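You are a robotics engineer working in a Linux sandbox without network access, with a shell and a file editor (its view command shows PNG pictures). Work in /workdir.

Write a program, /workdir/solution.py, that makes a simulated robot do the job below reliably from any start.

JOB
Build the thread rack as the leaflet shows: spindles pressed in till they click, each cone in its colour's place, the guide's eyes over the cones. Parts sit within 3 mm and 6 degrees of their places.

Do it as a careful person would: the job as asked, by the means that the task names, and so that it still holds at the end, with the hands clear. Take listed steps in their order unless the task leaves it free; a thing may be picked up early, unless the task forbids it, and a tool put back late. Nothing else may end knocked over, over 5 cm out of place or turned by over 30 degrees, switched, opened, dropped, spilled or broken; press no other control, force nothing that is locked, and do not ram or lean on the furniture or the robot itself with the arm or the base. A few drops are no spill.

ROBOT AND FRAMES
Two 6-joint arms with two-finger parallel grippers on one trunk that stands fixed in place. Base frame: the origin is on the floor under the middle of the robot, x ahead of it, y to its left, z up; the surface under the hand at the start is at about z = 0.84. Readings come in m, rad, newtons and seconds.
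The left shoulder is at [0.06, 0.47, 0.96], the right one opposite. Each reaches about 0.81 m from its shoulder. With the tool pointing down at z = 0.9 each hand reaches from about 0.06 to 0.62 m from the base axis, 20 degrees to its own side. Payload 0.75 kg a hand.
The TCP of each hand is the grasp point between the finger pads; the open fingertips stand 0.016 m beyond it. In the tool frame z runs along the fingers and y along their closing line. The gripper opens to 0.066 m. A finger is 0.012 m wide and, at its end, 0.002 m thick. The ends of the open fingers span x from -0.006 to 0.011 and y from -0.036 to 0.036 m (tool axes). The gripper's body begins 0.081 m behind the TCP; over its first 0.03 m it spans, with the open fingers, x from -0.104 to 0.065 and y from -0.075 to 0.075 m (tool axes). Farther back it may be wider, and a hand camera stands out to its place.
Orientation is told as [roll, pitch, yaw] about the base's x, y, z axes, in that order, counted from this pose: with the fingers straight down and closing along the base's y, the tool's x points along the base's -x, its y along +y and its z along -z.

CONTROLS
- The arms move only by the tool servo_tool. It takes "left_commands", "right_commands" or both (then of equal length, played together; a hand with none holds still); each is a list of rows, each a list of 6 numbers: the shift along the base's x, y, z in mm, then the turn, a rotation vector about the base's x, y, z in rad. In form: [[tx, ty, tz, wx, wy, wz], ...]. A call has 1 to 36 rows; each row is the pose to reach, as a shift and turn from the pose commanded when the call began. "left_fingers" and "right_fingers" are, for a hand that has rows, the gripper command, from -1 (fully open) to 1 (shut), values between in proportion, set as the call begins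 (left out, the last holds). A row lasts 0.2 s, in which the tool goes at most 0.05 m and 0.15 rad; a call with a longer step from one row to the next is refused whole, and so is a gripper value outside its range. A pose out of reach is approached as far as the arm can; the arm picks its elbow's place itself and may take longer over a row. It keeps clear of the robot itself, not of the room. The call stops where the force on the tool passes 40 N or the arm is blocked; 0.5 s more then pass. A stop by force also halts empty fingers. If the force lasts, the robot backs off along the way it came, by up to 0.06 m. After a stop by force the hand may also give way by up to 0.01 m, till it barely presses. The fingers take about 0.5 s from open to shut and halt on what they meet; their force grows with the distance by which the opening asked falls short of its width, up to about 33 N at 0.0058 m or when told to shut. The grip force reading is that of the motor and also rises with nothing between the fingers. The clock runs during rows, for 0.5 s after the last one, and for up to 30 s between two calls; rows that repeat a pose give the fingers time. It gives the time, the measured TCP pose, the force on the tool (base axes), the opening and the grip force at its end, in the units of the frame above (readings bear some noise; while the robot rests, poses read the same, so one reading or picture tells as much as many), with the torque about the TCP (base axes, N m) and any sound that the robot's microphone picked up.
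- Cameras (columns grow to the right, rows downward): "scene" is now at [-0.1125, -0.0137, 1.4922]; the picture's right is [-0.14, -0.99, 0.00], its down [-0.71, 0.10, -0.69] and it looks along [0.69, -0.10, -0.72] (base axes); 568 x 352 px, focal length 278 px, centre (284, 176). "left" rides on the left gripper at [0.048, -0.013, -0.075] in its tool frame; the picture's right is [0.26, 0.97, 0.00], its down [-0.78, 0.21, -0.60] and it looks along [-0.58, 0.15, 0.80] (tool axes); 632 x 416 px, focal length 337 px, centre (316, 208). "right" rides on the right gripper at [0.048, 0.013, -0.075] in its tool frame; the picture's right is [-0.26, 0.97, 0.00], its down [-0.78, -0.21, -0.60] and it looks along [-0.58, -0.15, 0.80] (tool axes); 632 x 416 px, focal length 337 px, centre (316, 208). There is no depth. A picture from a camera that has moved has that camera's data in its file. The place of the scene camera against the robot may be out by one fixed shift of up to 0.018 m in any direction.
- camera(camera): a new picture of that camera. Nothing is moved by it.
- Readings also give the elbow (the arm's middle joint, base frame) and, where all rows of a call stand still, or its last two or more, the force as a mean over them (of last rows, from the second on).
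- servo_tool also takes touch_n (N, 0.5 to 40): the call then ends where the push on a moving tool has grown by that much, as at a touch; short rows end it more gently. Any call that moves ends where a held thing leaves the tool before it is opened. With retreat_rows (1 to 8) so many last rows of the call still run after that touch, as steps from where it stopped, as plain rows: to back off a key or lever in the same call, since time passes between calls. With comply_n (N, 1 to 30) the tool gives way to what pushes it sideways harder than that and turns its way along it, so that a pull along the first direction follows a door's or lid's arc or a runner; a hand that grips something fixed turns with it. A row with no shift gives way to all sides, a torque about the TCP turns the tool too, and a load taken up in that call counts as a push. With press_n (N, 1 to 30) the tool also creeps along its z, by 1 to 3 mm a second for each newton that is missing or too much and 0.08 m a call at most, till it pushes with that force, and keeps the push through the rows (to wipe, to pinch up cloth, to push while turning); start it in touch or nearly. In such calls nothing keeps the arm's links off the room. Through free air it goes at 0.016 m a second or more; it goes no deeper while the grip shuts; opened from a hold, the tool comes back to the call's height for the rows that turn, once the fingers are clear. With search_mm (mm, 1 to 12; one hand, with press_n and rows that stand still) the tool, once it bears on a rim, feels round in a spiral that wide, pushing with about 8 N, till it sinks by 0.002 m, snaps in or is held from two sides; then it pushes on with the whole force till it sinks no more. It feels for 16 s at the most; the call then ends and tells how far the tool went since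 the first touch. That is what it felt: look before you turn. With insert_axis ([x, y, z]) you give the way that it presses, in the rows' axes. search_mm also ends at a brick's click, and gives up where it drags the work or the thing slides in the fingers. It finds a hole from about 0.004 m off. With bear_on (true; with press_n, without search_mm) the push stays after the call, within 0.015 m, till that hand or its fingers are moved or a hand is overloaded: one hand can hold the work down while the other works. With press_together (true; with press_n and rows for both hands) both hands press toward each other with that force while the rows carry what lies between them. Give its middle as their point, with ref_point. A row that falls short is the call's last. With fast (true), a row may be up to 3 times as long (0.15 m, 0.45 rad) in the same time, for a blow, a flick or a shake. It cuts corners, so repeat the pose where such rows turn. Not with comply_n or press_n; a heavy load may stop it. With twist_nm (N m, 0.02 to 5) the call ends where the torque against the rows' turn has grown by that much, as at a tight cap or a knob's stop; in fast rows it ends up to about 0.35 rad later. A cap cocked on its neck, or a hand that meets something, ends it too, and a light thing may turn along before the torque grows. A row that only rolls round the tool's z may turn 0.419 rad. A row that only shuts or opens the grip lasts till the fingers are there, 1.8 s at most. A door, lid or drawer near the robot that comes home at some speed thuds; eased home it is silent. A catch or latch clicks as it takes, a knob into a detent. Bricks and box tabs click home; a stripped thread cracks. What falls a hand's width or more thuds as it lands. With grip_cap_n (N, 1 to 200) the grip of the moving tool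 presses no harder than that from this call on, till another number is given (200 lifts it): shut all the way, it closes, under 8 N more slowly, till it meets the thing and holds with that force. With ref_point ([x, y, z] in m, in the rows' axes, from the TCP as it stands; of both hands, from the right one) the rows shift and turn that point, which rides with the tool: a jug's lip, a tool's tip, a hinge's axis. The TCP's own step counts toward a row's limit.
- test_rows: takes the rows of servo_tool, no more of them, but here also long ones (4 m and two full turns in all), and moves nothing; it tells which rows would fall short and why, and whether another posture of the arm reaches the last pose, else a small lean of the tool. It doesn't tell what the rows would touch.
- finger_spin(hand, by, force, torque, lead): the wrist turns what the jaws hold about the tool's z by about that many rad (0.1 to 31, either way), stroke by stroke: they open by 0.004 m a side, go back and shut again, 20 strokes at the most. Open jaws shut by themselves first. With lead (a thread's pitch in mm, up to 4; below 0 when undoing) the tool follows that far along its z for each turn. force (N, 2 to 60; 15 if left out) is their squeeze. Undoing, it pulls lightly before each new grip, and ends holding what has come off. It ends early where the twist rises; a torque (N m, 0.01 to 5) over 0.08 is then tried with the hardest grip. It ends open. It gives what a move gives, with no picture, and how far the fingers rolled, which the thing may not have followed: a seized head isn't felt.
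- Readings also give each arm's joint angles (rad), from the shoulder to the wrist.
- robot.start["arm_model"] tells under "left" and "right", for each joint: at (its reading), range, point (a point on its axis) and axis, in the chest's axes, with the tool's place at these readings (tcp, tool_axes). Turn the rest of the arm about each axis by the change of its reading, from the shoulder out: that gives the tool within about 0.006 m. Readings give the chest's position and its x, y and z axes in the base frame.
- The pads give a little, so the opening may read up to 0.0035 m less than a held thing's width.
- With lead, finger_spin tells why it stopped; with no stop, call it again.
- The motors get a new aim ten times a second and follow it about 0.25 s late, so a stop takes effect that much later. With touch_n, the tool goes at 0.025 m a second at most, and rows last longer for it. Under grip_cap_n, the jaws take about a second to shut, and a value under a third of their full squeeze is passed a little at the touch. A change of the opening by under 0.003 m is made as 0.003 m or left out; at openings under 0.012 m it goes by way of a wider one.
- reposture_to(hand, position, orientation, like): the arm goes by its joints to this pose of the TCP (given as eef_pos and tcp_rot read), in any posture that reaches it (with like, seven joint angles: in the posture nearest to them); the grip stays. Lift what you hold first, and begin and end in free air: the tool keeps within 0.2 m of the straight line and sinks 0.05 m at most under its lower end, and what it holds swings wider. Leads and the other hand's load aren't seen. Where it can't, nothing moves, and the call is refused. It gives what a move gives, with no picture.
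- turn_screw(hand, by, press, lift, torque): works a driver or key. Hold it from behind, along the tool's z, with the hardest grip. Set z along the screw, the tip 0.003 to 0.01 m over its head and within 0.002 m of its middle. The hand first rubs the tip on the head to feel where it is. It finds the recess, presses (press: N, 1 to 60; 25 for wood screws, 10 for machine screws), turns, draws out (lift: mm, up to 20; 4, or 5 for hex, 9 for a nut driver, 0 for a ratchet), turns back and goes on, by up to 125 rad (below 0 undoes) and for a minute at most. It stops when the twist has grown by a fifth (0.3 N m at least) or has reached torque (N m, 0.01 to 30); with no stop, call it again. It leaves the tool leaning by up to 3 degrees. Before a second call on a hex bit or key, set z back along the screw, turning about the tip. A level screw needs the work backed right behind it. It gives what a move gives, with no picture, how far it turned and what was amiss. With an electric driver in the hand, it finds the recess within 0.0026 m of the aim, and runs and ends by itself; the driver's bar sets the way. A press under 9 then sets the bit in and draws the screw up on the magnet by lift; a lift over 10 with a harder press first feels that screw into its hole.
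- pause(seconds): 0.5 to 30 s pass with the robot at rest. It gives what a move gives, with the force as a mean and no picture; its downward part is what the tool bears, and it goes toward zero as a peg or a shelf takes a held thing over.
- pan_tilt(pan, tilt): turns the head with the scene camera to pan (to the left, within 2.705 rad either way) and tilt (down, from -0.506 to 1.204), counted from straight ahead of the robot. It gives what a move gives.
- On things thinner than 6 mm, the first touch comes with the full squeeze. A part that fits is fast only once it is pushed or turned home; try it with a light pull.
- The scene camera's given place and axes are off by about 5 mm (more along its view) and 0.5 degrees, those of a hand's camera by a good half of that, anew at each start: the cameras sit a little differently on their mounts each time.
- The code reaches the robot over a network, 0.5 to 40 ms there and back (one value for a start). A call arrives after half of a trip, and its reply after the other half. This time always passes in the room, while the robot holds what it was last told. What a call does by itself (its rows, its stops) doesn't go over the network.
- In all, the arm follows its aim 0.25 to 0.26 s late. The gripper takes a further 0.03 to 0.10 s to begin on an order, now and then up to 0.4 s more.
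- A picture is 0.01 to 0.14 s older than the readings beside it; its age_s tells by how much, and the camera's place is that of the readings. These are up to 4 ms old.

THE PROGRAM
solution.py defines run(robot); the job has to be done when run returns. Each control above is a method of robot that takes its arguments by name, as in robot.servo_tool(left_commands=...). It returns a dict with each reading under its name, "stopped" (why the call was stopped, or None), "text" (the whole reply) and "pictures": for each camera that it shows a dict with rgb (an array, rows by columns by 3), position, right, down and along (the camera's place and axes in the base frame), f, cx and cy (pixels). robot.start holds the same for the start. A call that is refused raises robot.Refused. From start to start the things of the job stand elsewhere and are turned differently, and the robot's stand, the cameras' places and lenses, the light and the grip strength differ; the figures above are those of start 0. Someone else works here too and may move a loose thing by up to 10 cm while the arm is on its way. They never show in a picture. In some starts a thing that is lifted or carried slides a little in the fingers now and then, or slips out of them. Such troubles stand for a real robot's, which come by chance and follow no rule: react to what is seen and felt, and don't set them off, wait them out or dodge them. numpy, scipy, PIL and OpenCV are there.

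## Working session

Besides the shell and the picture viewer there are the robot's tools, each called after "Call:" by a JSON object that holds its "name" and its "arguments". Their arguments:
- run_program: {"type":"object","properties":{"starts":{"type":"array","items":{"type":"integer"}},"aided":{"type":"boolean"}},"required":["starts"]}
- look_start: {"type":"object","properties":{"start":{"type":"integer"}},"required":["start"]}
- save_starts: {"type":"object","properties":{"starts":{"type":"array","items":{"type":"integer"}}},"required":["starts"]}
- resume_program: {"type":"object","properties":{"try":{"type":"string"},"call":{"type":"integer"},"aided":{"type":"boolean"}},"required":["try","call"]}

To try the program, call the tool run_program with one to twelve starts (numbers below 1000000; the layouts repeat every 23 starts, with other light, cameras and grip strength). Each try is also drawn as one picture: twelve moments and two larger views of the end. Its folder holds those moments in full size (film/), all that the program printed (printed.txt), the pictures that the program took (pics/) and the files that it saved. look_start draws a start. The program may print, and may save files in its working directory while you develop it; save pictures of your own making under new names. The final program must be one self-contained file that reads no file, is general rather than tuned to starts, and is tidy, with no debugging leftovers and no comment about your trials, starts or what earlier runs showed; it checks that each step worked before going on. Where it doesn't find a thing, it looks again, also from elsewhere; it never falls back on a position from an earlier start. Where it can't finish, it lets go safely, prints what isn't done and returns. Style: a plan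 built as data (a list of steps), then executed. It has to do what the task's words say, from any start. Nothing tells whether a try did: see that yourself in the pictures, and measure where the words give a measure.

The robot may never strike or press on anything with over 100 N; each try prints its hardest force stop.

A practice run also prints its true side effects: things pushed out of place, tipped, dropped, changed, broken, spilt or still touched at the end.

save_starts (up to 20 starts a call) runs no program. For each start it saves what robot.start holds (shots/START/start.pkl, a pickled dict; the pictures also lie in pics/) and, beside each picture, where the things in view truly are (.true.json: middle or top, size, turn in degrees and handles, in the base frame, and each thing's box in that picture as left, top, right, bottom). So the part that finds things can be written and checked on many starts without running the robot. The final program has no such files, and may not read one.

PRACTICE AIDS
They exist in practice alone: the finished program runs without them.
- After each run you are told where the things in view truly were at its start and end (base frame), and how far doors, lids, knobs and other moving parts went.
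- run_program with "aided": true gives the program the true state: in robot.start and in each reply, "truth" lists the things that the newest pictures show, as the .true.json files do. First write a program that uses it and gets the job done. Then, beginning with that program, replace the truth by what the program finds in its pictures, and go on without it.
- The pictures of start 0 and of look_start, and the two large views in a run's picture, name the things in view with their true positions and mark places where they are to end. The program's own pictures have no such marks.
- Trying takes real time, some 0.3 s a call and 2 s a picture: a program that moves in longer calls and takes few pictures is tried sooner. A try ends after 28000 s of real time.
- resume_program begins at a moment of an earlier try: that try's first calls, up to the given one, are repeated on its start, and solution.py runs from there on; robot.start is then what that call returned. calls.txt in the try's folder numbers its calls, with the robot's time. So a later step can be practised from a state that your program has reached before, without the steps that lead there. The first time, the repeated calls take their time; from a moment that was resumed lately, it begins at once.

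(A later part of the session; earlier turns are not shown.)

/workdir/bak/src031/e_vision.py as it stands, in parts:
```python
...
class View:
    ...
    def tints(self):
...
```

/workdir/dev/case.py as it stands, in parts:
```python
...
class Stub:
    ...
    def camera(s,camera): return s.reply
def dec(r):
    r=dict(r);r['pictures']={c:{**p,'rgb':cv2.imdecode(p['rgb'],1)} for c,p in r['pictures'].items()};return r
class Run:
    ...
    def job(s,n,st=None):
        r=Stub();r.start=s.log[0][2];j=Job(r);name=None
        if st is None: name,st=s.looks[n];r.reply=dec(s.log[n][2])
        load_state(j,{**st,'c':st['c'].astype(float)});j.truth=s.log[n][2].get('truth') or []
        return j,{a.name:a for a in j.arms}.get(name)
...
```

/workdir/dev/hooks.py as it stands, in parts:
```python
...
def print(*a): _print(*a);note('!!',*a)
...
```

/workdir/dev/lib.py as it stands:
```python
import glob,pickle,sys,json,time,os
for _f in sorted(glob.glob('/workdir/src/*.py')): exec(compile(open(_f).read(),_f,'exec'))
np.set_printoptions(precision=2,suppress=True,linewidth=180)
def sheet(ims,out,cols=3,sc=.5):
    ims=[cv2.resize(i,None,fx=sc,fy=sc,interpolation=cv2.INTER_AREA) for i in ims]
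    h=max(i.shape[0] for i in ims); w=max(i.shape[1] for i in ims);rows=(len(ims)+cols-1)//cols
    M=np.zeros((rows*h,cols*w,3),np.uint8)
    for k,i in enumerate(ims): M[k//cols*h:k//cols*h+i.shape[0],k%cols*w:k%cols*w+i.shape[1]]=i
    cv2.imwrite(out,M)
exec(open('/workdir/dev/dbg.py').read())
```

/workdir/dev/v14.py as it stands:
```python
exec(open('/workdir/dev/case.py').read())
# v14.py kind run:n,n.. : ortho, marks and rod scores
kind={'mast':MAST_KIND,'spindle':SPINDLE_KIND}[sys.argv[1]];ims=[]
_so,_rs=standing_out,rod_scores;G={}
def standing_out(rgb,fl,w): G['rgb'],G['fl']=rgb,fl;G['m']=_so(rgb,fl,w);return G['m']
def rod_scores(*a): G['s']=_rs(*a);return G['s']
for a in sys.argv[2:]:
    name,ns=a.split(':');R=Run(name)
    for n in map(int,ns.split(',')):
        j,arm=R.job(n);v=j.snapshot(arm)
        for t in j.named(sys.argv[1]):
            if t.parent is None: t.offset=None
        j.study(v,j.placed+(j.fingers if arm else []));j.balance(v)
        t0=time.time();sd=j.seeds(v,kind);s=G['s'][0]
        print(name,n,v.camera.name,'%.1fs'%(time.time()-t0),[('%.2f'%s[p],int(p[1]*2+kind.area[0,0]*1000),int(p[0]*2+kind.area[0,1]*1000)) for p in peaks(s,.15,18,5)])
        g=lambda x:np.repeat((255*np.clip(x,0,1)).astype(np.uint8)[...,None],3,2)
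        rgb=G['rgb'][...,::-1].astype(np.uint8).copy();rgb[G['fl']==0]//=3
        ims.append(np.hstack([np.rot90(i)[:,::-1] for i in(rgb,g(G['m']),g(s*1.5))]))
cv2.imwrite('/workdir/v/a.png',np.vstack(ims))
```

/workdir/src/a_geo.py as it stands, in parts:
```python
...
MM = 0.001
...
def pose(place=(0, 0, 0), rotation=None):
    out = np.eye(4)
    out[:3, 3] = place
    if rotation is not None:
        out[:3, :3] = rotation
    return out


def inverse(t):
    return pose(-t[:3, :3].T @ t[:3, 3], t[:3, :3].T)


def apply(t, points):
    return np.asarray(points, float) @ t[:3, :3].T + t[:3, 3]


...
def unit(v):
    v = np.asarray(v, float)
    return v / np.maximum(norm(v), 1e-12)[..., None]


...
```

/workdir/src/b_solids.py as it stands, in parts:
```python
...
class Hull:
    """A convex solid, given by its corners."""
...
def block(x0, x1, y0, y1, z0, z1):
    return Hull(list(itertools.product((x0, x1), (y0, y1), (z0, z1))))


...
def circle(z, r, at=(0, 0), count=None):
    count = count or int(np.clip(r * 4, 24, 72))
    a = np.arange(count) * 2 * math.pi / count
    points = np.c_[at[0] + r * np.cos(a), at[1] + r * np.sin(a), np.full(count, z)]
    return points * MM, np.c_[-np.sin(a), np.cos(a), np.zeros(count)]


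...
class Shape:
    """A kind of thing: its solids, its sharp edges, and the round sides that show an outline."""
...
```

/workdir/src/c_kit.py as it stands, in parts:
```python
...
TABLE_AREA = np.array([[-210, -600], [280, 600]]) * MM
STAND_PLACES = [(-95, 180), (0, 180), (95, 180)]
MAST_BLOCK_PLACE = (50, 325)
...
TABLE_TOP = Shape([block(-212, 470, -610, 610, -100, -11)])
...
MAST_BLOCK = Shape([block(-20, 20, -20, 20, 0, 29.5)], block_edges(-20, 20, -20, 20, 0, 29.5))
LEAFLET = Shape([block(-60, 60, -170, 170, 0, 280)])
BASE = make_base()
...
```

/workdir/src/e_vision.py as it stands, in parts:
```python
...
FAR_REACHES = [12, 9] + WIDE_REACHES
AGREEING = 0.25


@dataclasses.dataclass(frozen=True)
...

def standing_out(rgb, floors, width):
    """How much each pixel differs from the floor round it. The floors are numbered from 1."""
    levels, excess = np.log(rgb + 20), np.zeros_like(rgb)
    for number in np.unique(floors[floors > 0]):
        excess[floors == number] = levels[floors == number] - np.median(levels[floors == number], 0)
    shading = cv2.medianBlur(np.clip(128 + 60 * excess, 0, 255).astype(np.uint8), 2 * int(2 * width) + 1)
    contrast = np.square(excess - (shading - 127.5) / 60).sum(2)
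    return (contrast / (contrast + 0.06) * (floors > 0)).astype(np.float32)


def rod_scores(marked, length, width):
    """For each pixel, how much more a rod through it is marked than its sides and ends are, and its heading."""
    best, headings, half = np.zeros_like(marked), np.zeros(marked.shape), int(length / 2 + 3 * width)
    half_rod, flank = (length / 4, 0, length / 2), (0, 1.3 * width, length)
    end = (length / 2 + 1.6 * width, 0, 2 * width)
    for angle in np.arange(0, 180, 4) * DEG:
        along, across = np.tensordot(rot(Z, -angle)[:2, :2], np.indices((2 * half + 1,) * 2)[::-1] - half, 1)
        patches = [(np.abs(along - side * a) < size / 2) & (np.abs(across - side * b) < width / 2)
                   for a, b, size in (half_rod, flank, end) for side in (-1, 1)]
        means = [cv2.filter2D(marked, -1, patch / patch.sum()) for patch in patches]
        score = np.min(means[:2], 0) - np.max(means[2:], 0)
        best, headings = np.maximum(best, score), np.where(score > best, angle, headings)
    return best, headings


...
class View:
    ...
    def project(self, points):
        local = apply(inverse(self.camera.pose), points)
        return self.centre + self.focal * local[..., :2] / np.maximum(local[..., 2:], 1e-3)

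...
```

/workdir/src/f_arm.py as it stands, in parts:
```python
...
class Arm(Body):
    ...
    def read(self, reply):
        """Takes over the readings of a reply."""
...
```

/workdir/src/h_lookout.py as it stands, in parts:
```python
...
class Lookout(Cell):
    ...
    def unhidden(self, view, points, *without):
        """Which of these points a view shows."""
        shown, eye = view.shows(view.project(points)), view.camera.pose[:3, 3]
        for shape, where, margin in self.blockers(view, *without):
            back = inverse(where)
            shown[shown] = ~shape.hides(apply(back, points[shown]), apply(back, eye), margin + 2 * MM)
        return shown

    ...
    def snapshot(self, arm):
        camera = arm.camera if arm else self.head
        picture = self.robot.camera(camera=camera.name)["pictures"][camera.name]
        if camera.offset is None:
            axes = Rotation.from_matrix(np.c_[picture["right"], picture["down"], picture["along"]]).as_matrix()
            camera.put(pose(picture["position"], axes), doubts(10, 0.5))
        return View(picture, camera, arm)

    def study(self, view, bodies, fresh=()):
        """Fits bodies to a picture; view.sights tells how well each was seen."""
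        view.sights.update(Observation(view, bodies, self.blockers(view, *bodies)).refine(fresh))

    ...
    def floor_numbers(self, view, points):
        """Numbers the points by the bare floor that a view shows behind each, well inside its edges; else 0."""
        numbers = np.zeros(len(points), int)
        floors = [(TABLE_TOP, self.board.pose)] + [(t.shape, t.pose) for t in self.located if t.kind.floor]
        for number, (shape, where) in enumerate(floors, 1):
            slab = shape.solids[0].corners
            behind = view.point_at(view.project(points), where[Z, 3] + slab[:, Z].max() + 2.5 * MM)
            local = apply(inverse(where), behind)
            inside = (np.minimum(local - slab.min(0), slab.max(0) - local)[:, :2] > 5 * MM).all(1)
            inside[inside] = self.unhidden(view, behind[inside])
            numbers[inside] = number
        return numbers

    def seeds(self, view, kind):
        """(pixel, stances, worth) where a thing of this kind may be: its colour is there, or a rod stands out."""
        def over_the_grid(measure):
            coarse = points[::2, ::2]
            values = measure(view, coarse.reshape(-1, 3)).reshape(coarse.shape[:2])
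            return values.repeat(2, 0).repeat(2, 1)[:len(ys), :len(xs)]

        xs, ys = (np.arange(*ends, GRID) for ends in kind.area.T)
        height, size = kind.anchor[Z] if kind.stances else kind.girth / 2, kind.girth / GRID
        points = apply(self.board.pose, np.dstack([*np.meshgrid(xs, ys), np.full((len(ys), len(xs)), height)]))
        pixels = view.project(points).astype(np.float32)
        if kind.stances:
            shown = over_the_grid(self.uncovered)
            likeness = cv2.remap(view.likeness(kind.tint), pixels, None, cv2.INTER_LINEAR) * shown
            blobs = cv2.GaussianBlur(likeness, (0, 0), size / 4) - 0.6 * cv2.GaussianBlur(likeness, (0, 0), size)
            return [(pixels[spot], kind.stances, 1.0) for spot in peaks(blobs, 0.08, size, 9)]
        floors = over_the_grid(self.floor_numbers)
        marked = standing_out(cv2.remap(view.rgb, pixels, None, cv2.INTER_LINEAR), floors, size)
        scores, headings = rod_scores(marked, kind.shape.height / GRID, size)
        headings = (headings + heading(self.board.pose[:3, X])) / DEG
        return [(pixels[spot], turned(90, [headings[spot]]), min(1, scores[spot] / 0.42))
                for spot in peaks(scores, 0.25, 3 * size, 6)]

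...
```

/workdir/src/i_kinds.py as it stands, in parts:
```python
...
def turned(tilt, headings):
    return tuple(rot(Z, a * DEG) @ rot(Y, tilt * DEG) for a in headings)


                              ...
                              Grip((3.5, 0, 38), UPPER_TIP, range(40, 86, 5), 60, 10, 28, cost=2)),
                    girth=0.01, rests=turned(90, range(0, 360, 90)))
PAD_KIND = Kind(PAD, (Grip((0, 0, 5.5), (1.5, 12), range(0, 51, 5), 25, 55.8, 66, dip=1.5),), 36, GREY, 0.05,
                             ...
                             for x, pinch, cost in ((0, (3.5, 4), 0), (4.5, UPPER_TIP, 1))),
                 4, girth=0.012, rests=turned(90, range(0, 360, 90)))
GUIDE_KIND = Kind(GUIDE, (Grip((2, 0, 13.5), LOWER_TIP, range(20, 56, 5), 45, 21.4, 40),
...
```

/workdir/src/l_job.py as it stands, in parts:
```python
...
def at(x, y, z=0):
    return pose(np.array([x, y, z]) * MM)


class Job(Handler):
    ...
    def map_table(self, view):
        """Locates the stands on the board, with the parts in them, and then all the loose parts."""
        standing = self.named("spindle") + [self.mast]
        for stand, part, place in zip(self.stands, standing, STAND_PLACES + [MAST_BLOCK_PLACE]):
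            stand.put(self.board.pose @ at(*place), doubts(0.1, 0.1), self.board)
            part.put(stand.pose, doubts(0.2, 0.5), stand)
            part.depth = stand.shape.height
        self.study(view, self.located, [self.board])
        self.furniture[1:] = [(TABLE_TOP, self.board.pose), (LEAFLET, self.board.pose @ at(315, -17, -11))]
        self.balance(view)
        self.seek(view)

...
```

View /workdir/v/a.png

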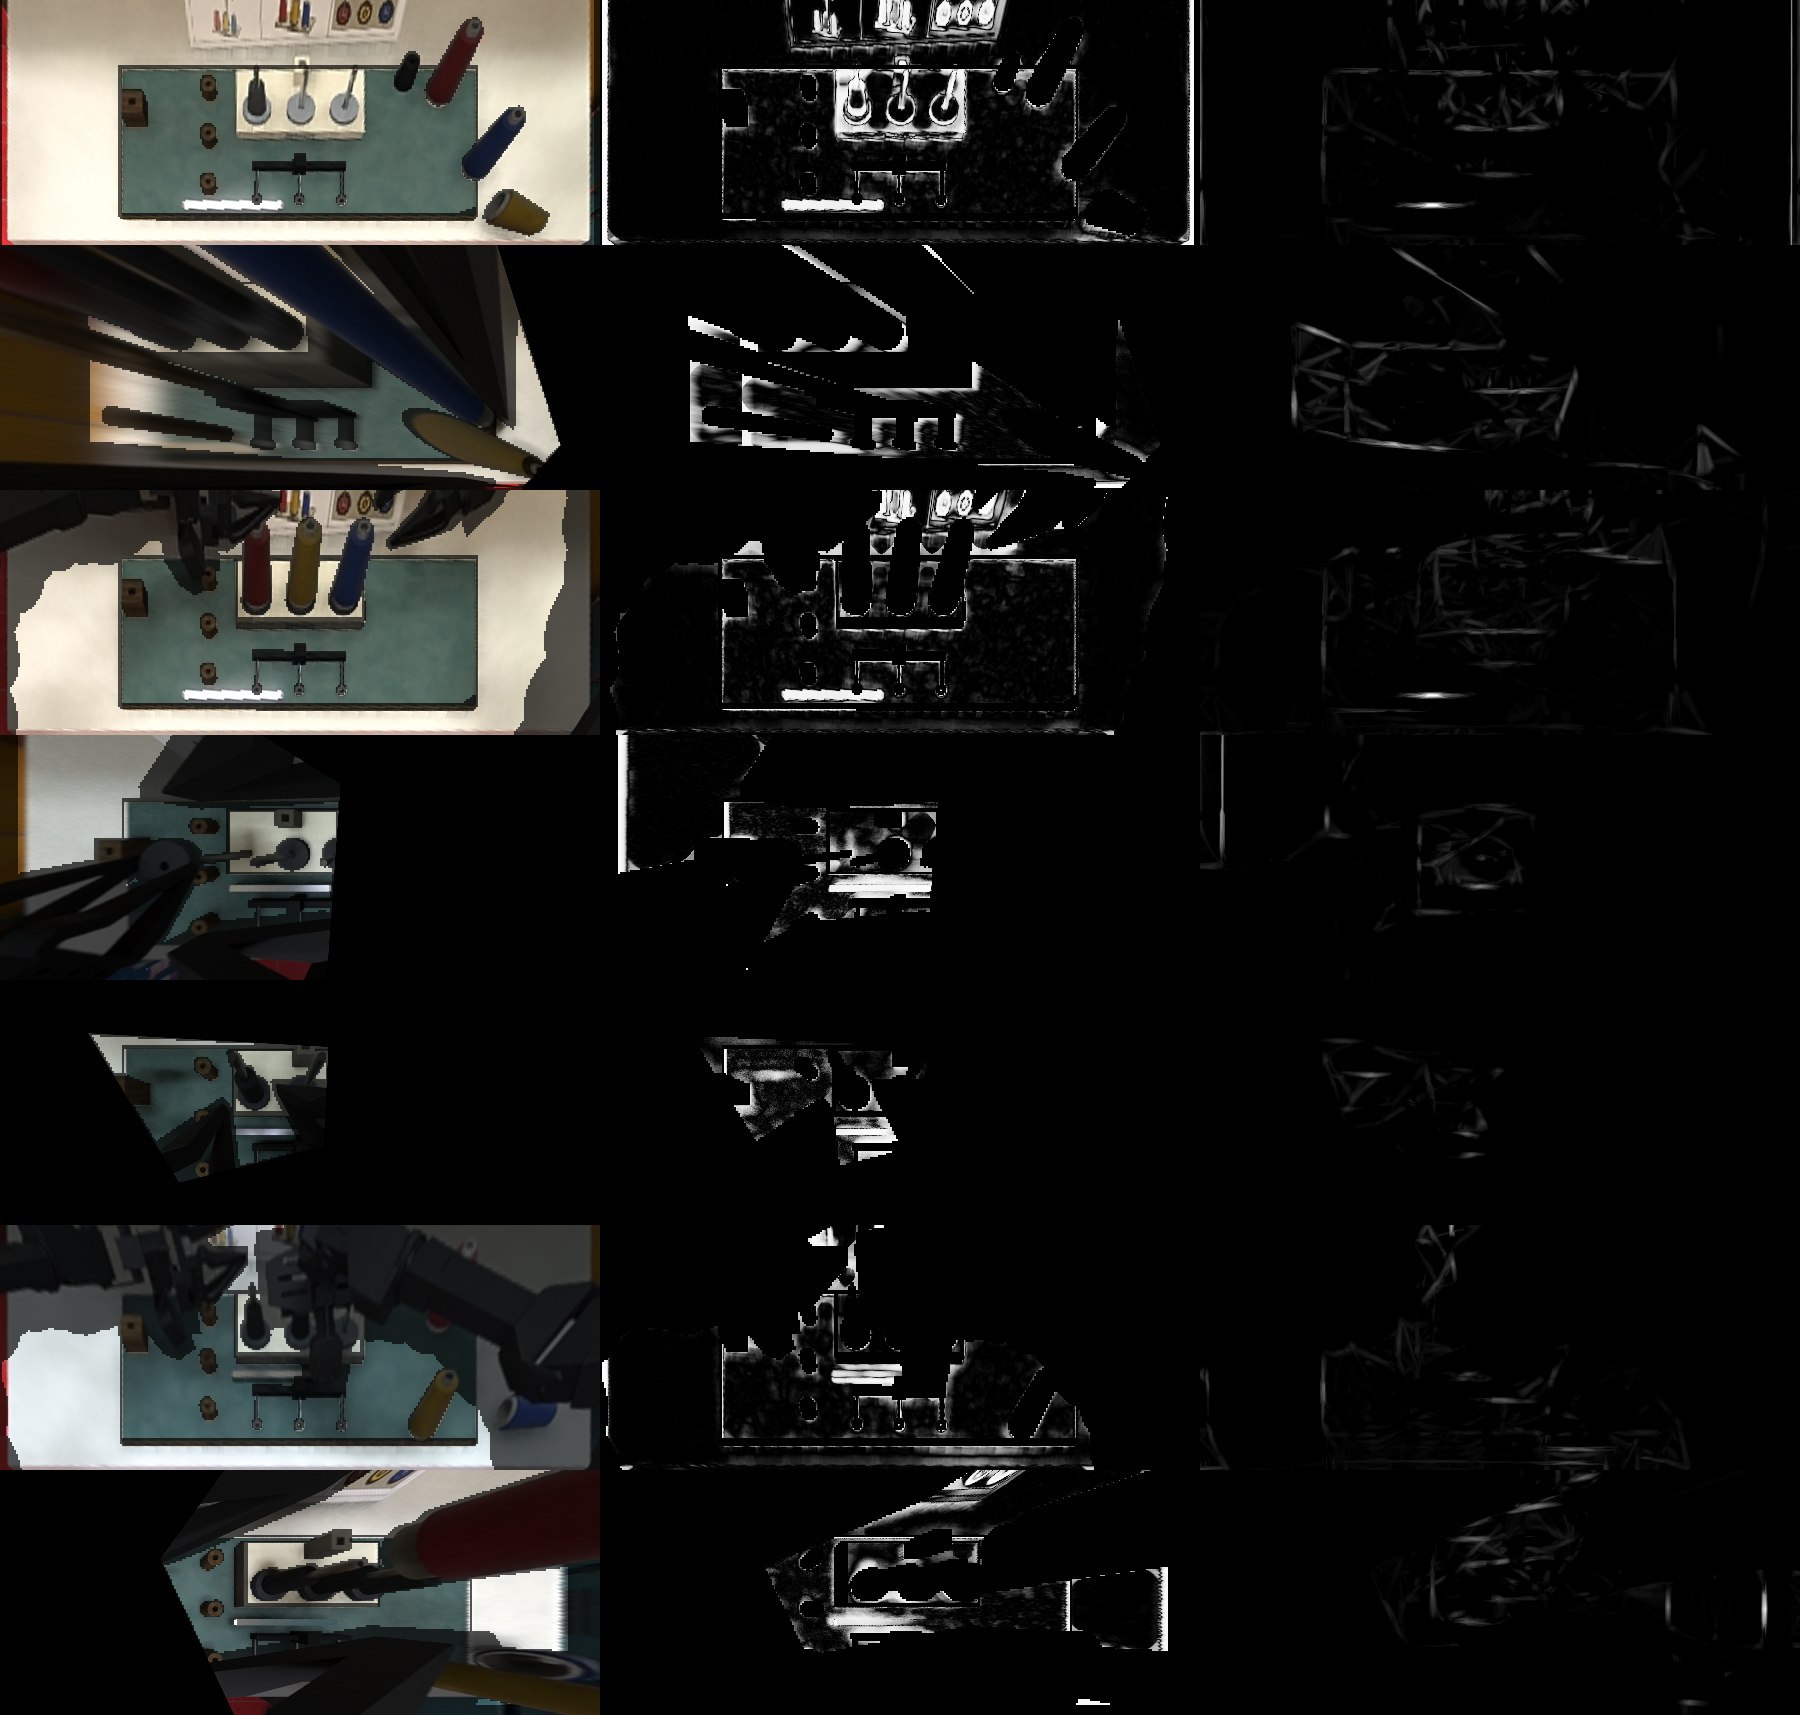

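```bash
cd /workdir/dev && cat > v15.py <<'E'
exec(open('/workdir/dev/case.py').read())
ims=[]
for a in sys.argv[1:]:
    name,ns=a.split(':');R=Run(name)
    for n in map(int,ns.split(',')):
        n=min(R.looks,key=lambda k:abs(k-n));j,arm=R.job(n);v=j.snapshot(arm);j.study(v,j.placed+(j.fingers if arm else []))
        im=cv2.resize(v.rgb[...,::-1].astype(np.uint8),None,fx=1.5,fy=1.5,interpolation=cv2.INTER_CUBIC)
        for sh,w in j.furniture[1:]:
            c=sh.corners
            for p in c:
                for q in c:
                    if (np.abs(p-q)>1e-6).sum()==1:
                        P=apply(w,np.linspace(p,q,60));P=P[apply(inverse(v.camera.pose),P)[:,2]>.03]
                        for u in v.project(P)*1.5: cv2.circle(im,(int(u[0]),int(u[1])),1,(0,0,255),-1) if abs(u).max()<5000 else 0
        cv2.putText(im,'%s %d'%(name,n),(5,20),0,.6,(0,255,255),2);ims.append(im)
print([x['name'] for x in R.log[0][2]['truth']])
sheet(ims,'/workdir/v/a.png',2,1)
E
export OMP_NUM_THREADS=1 OPENBLAS_NUM_THREADS=1; python3 v15.py 033_start75:440,393 033_start54:702,751 033_start48:21,12
```

```text
['cone pad', 'cone holder', 'cone pad', 'cone holder', 'cone pad', 'cone holder', 'cone of thread', 'cone of thread', 'cone of thread', 'square mast', 'thread guide', 'spindle', 'spindle', 'spindle', 'thread kit board', 'thread rack base']
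```

View /workdir/v/a.png

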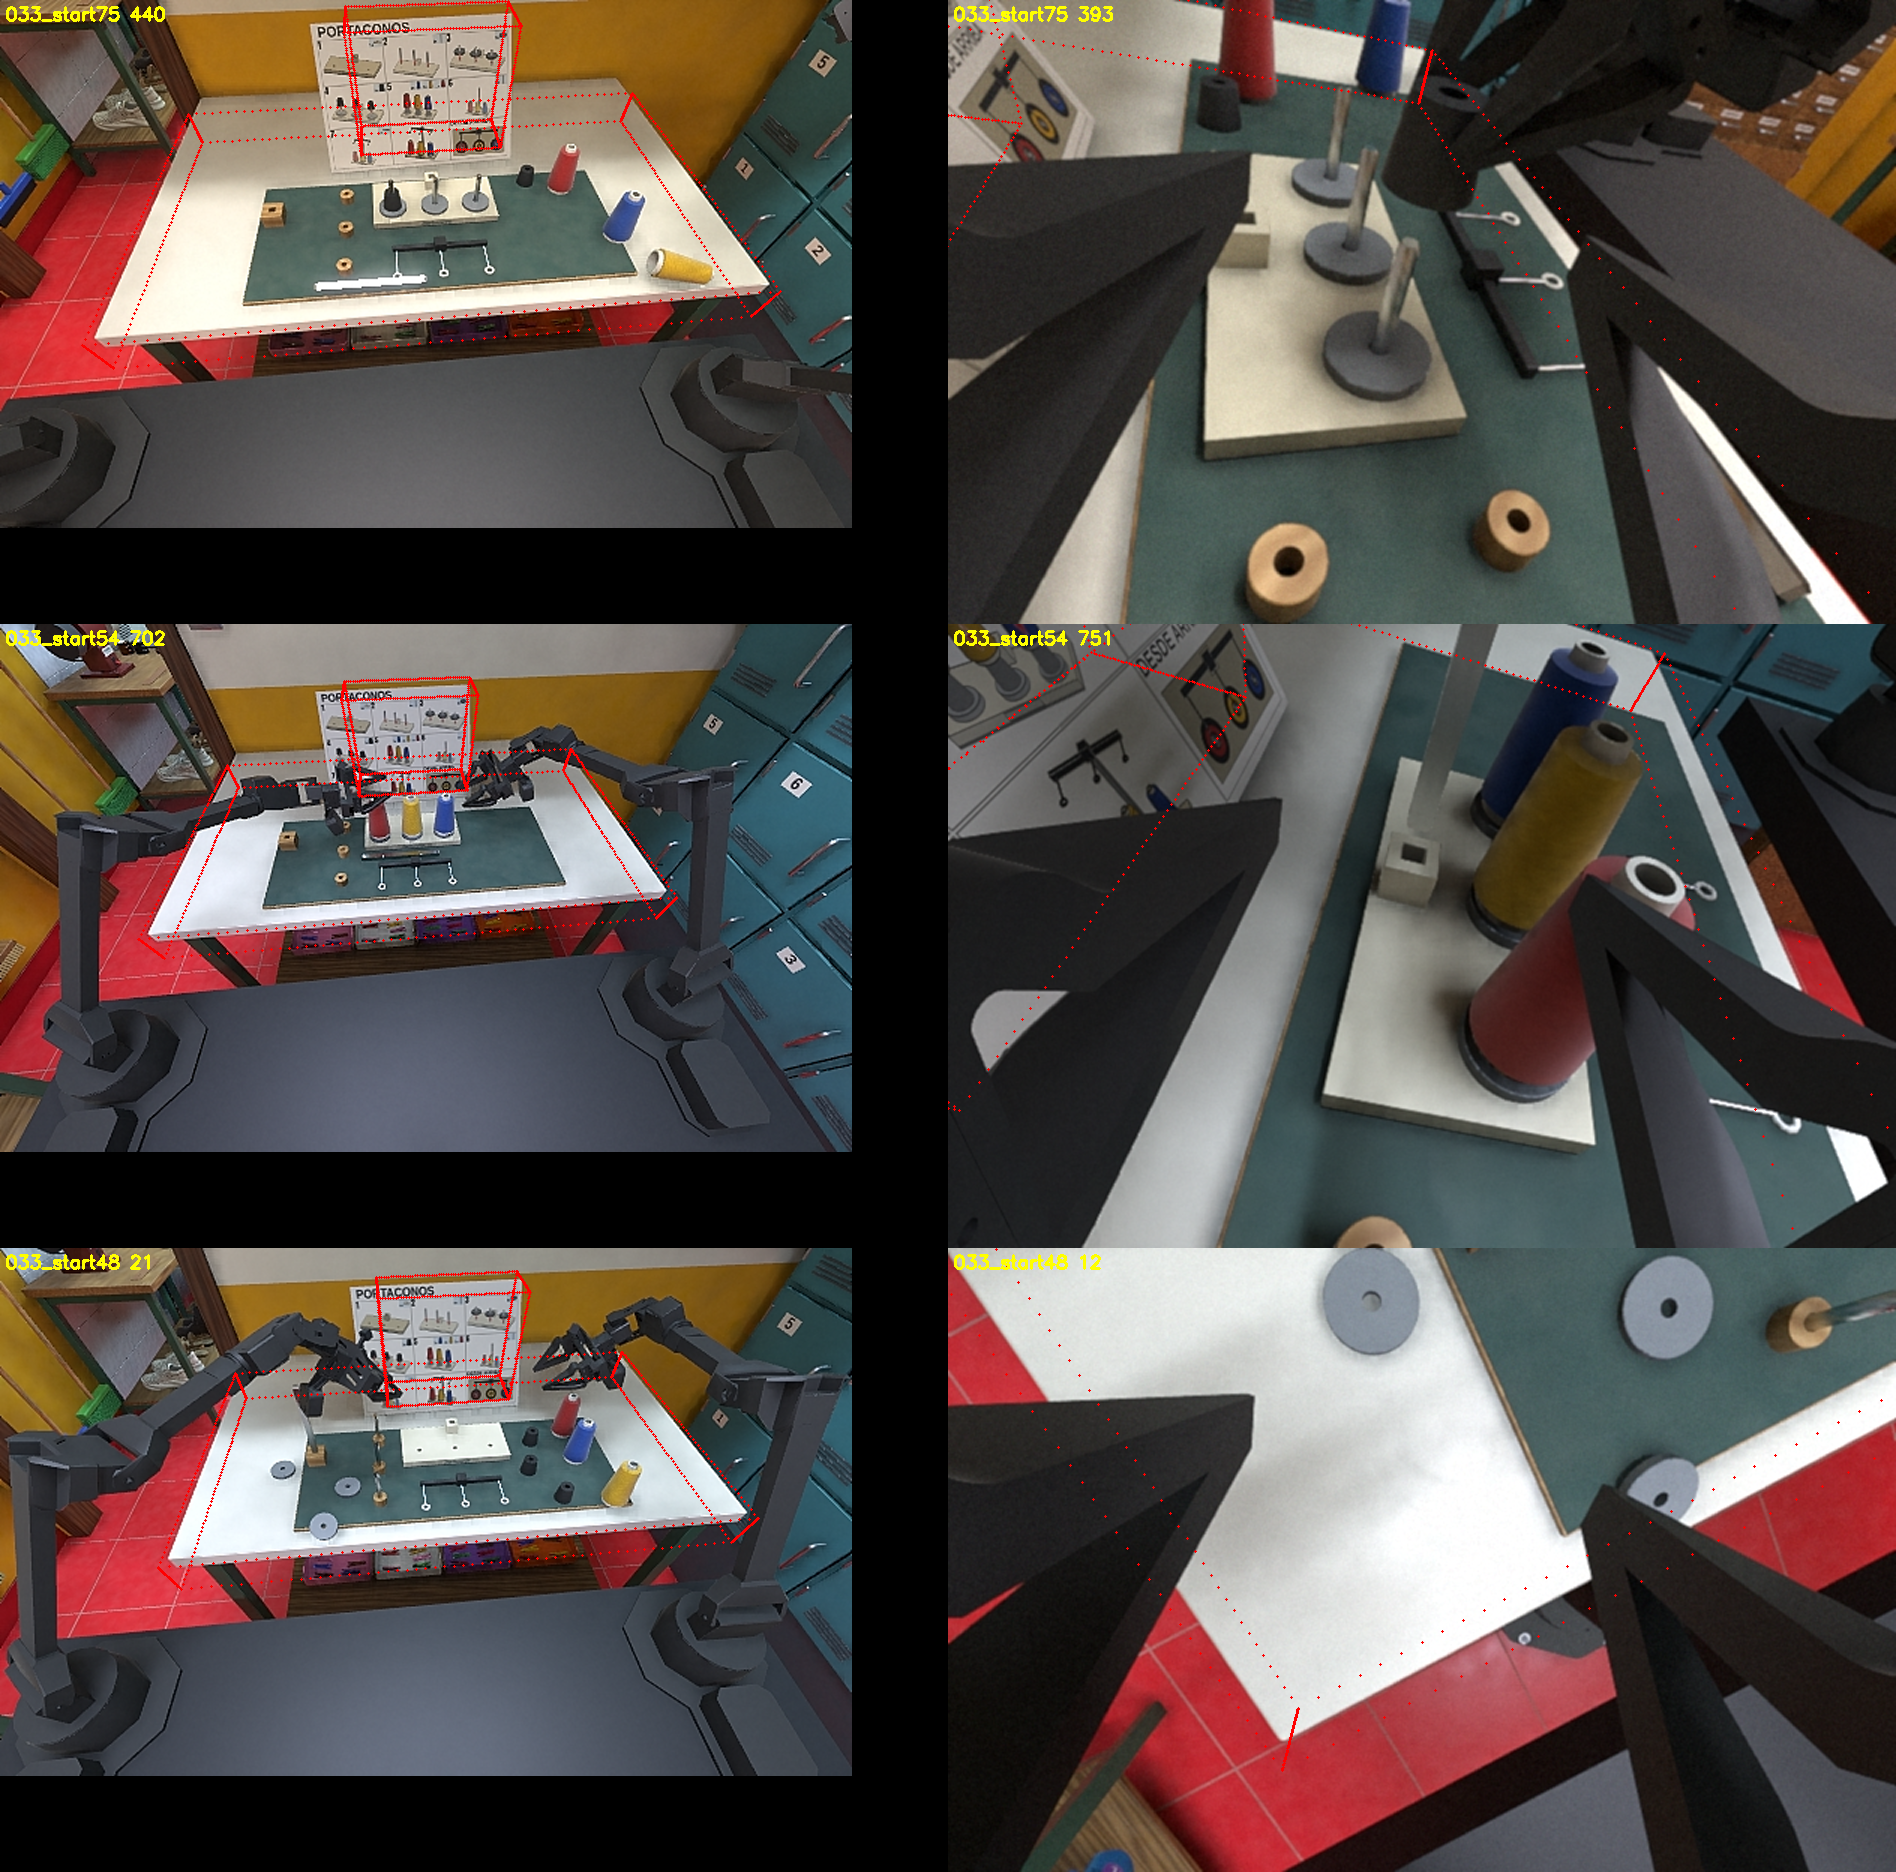

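```bash
cd /workdir/dev && cat > v16.py <<'E'
exec(open('/workdir/dev/case.py').read())
# ortho onto an inclined plane to find the leaflet
ims=[]
for name in sys.argv[1:]:
    R=Run(name);n=min(R.looks,key=lambda k:k if R.looks[k][0] else 9999);j,arm=R.job(n)
    k=[i for i,l in enumerate(R.log) if l[0]=='camera'][0];j.robot.reply=dec(R.log[k][2]);v=j.snapshot(None)
    im=cv2.resize(v.rgb[...,::-1].astype(np.uint8),None,fx=3,fy=3,interpolation=cv2.INTER_CUBIC)
    c=np.array([(205,215,-11),(205,-205,-11),(300,-205,275),(300,215,275)])*MM
    P=apply(j.board.pose,c);u=(v.project(P)+.5)*3-.5
    cv2.polylines(im,[u.astype(np.int32)],True,(0,0,255),1)
    m=u.mean(0).astype(int);im=im[max(0,m[1]-200):m[1]+200,m[0]-240:m[0]+240].copy()
    cv2.putText(im,name,(5,20),0,.6,(0,255,255),2);ims.append(im)
sheet(ims,'/workdir/v/a.png',4,1)
E
export OMP_NUM_THREADS=1 OPENBLAS_NUM_THREADS=1; python3 v16.py 033_start{48,51,53,54,55,56,58,62,63,67,68,75}
```

```text
(no output)
```

View /workdir/v/a.png

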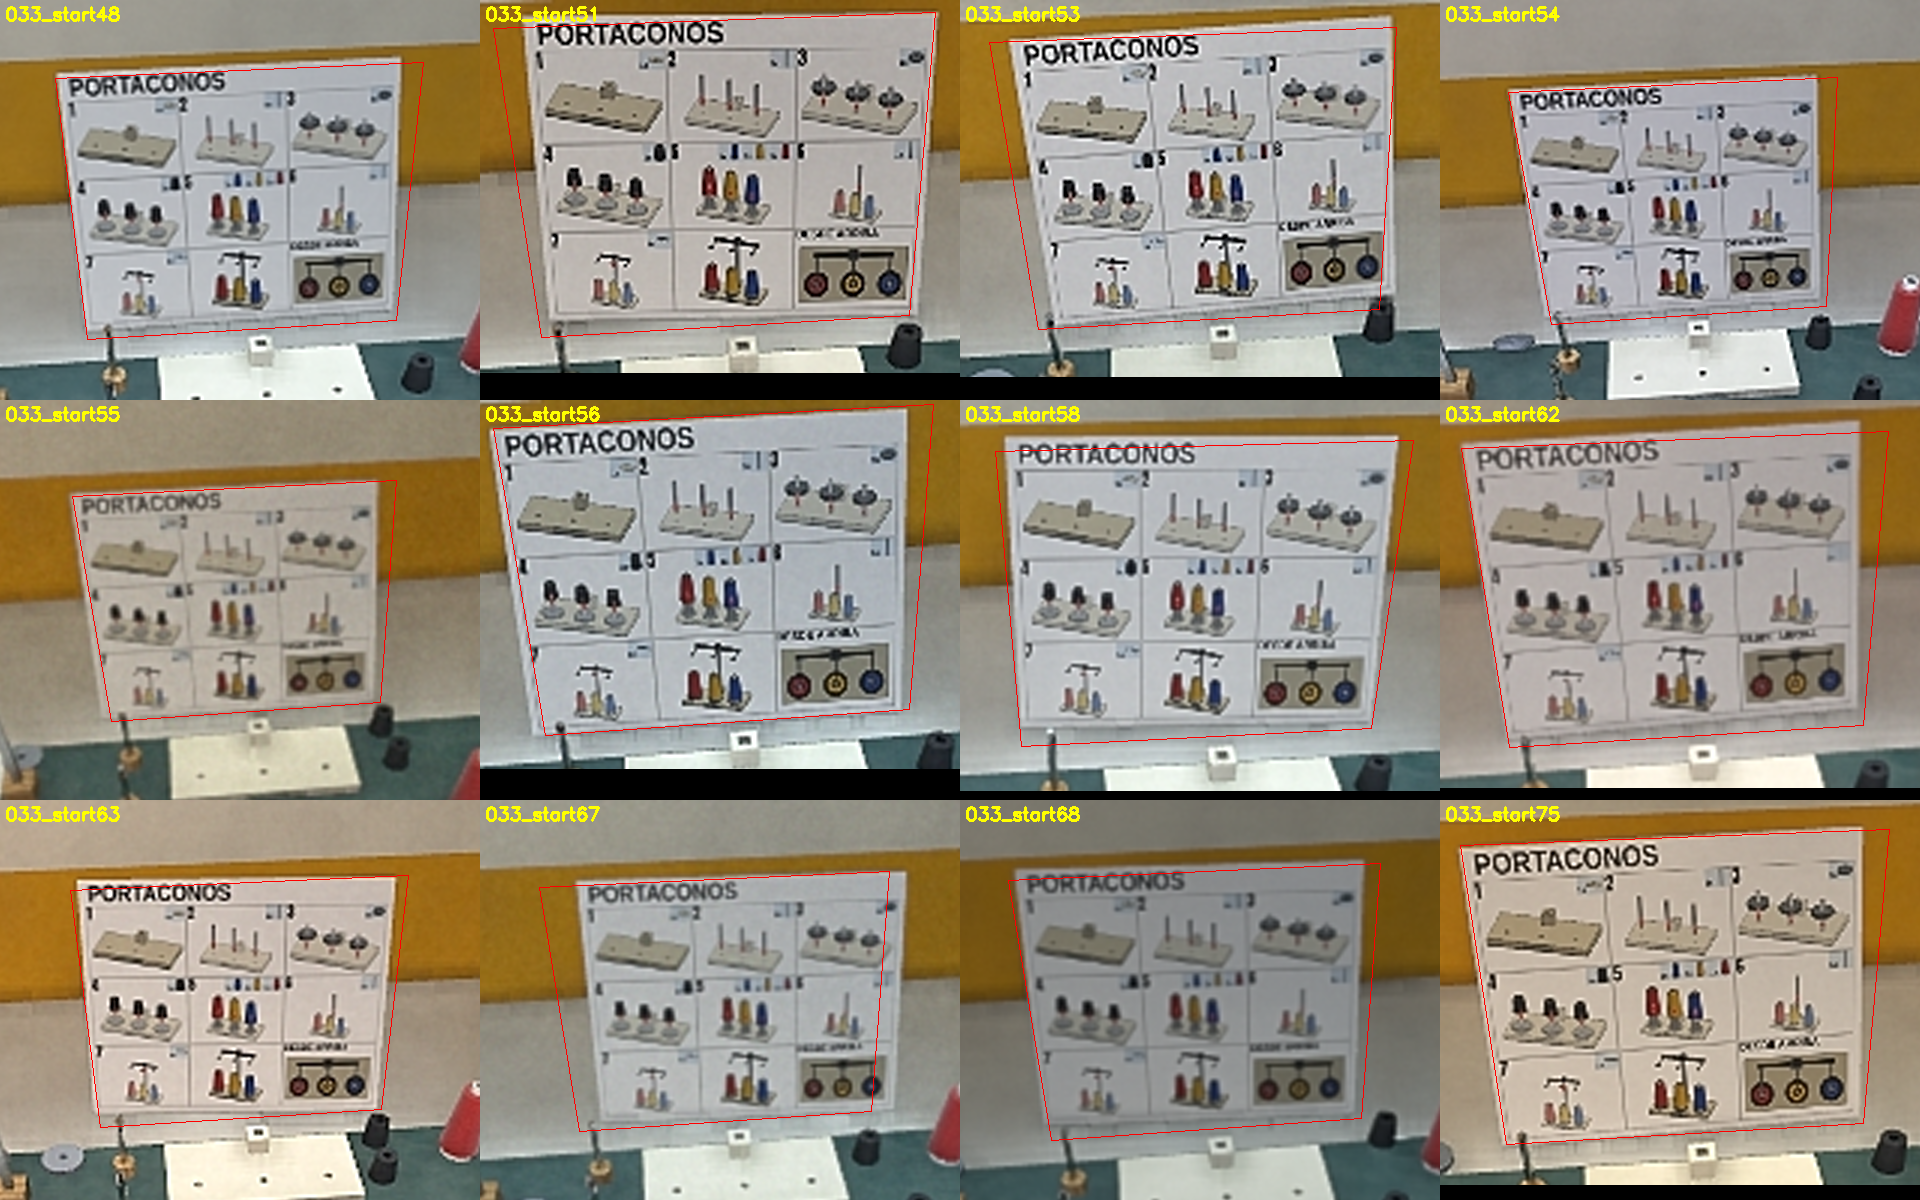

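```bash
cd /workdir && python3 - <<'E'
def sub(p,a,b):
    s=open(p).read();assert s.count(a)==1,(p,a,s.count(a));open(p,'w').write(s.replace(a,b))
sub('src/c_kit.py','LEAFLET = Shape([block(-60, 60, -170, 170, 0, 280)])','LEAFLET = Shape([Hull([(x, y, z) for y in (-235, 235) for x, z in ((195, -11), (330, 275), (400, 275), (400, -11))])])')
sub('src/l_job.py','[(TABLE_TOP, self.board.pose), (LEAFLET, self.board.pose @ at(315, -17, -11))]','[(TABLE_TOP, self.board.pose), (LEAFLET, self.board.pose)]')
sub('src/c_kit.py','STAND_PLACES =','ROD_AREA = np.array([[-194, -560], [190, 560]]) * MM\nSTAND_PLACES =')
sub('src/i_kinds.py','girth=0.01, rests=turned(90, range(0, 360, 90)))','girth=0.01, rests=turned(90, range(0, 360, 90)), area=ROD_AREA)')
sub('src/i_kinds.py','girth=0.012, rests=turned(90, range(0, 360, 90)))','girth=0.012, rests=turned(90, range(0, 360, 90)), area=ROD_AREA)')
p='src/e_vision.py';s=open(p).read()
old=s[s.index('def standing_out('):s.index('def rod_scores(')]
new='''def standing_out(tints, floors, width):
    """How much each pixel differs from the floor round it. The floors are numbered from 1.
    On the mat, what is merely darker is taken for a shadow."""
    excess = np.zeros_like(tints)
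    for number in np.unique(floors[floors > 0]):
        excess[floors == number] = tints[floors == number] - np.median(tints[floors == number], 0)
    shading = cv2.medianBlur(np.clip(128 + 100 * excess[..., 2], 0, 255).astype(np.uint8), 2 * int(2 * width) + 1)
    shading = (shading - 127.5) / 100
    excess[..., 2] = np.where(floors == MAT_FLOOR, np.maximum(excess[..., 2] - np.maximum(shading, 0), 0),
                              excess[..., 2] - shading)
    contrast = np.square(excess / (0.1, 0.1, 0.2)).sum(2)
    return (contrast ** 2 / (contrast ** 2 + 1) * (floors > 0)).astype(np.float32)


'''
s=s.replace(old,new).replace('AGREEING = 0.25\n','AGREEING = 0.25\nMAT_FLOOR = 2\n');open(p,'w').write(s)
sub('src/h_lookout.py','standing_out(cv2.remap(view.rgb,','standing_out(cv2.remap(view.tints,')
sub('src/h_lookout.py','''            inside[inside] = self.unhidden(view, behind[inside])
            numbers[inside] = number
        return numbers
''','''            inside[inside] = self.unhidden(view, behind[inside])
            numbers[inside] = number
        return numbers * (unit(view.camera.pose[:3, 3] - points)[:, Z] > 0.5)
''')
sub('dev/v14.py',"def standing_out(rgb,fl,w): G['rgb'],G['fl']=rgb,fl;","def standing_out(rgb,fl,w): G['rgb'],G['fl']=np.clip(np.exp(rgb[...,2:]+4+np.dstack([rgb[...,0],0*rgb[...,0],rgb[...,1]]))*1.3,0,255),fl;")
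E
cd dev; export OMP_NUM_THREADS=1 OPENBLAS_NUM_THREADS=1; python3 v14.py mast 033_start75:440,676 031_start43:343,465,539 033_start54:702,706 030_start43:713,718 2>&1 | tail -12
```

```text
031_start43 343 right 1.1s [('0.86', -28, 44), ('0.41', -26, 8), ('0.36', -26, 80), ('0.15', 20, 124)]
031_start43 465 scene 1.2s [('0.40', -52, 350), ('0.37', -14, 68), ('0.22', -88, 354), ('0.20', -16, 352), ('0.19', -168, -136)]
031_start43 539 left 1.1s [('0.35', -24, 90)]
033_start54 702 scene 1.2s [('0.59', -14, 34), ('0.38', -52, 350), ('0.28', 136, -226), ('0.26', 176, -140), ('0.22', 36, -354)]
033_start54 706 left 1.1s [('0.51', -22, 82), ('0.18', -24, 118), ('0.17', -22, 44)]
030_start43 713 left 1.1s [('0.33', -98, 144)]
Traceback (most recent call last):
  File "/workdir/dev/v14.py", line 10, in <module>
    j,arm=R.job(n);v=j.snapshot(arm)
          ~~~~~^^^
  File "<string>", line 14, in job
KeyError: 718
```

View /workdir/v/a.png

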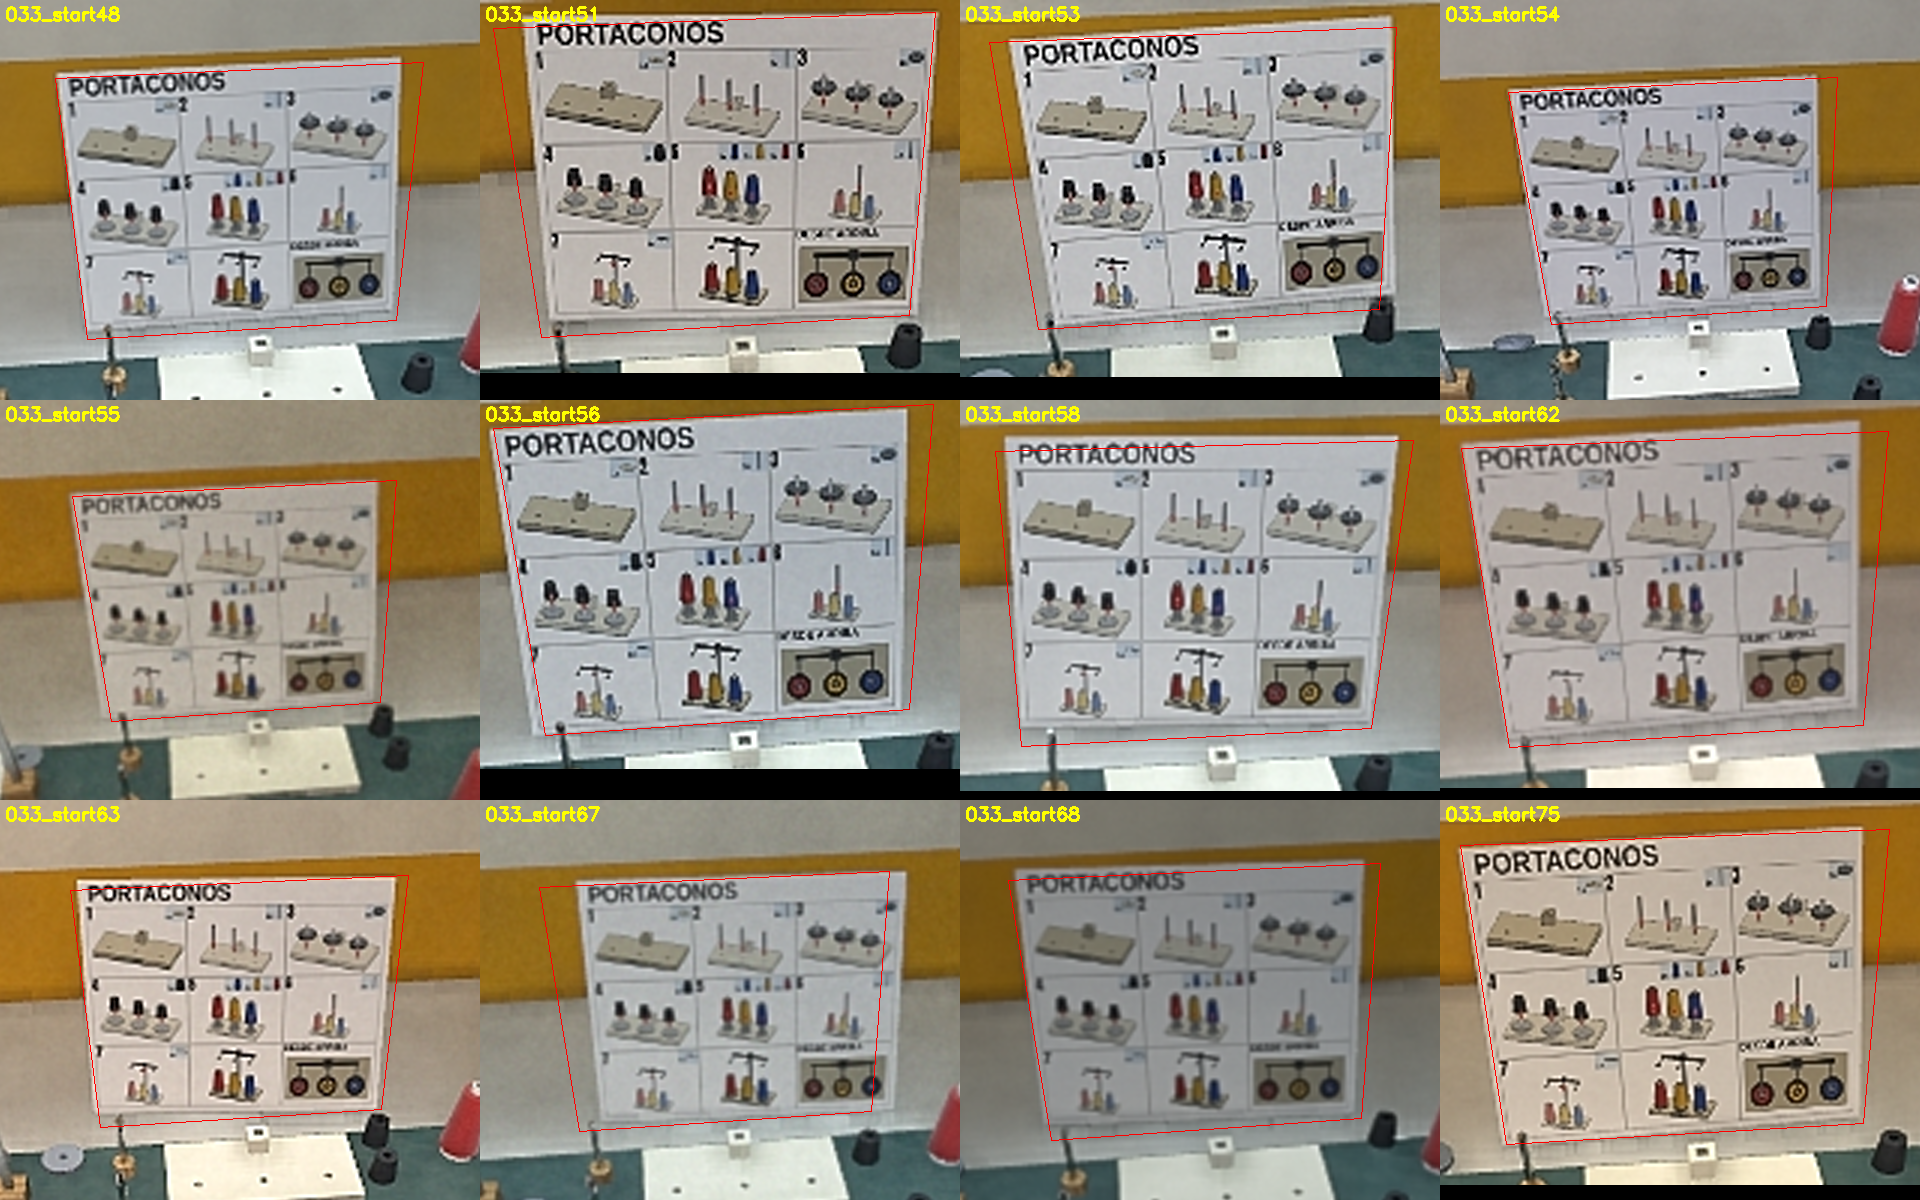

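```bash
cd /workdir/dev; sed -i 's/^        j,arm=R.job(n);v=j.snapshot(arm)$/        n=min(R.looks,key=lambda k:abs(k-n));j,arm=R.job(n);v=j.snapshot(arm)/' v14.py; export OMP_NUM_THREADS=1 OPENBLAS_NUM_THREADS=1; python3 v14.py mast 033_start75:440 031_start43:465,539 033_start54:702,706 030_start43:713,718 030_start52:657 2>&1 | tail -12
```

```text
033_start75 440 scene 1.1s [('0.41', -130, 142), ('0.28', 134, 264), ('0.25', -54, 354), ('0.20', -132, 106), ('0.17', 122, -326)]
031_start43 465 scene 1.1s [('0.40', -52, 350), ('0.37', -14, 68), ('0.22', -88, 354), ('0.20', -16, 352), ('0.19', -168, -136)]
031_start43 539 left 1.1s [('0.35', -24, 90)]
033_start54 702 scene 1.1s [('0.59', -14, 34), ('0.38', -52, 350), ('0.28', 136, -226), ('0.26', 176, -140), ('0.22', 36, -354)]
033_start54 706 left 1.1s [('0.51', -22, 82), ('0.18', -24, 118), ('0.17', -22, 44)]
030_start43 713 left 1.1s [('0.33', -98, 144)]
030_start43 719 scene 1.2s [('0.78', -34, 144), ('0.44', 136, 244), ('0.40', -52, 352), ('0.36', 2, 142), ('0.33', 138, -240)]
030_start52 656 right 1.1s [('0.37', -130, 82)]
```

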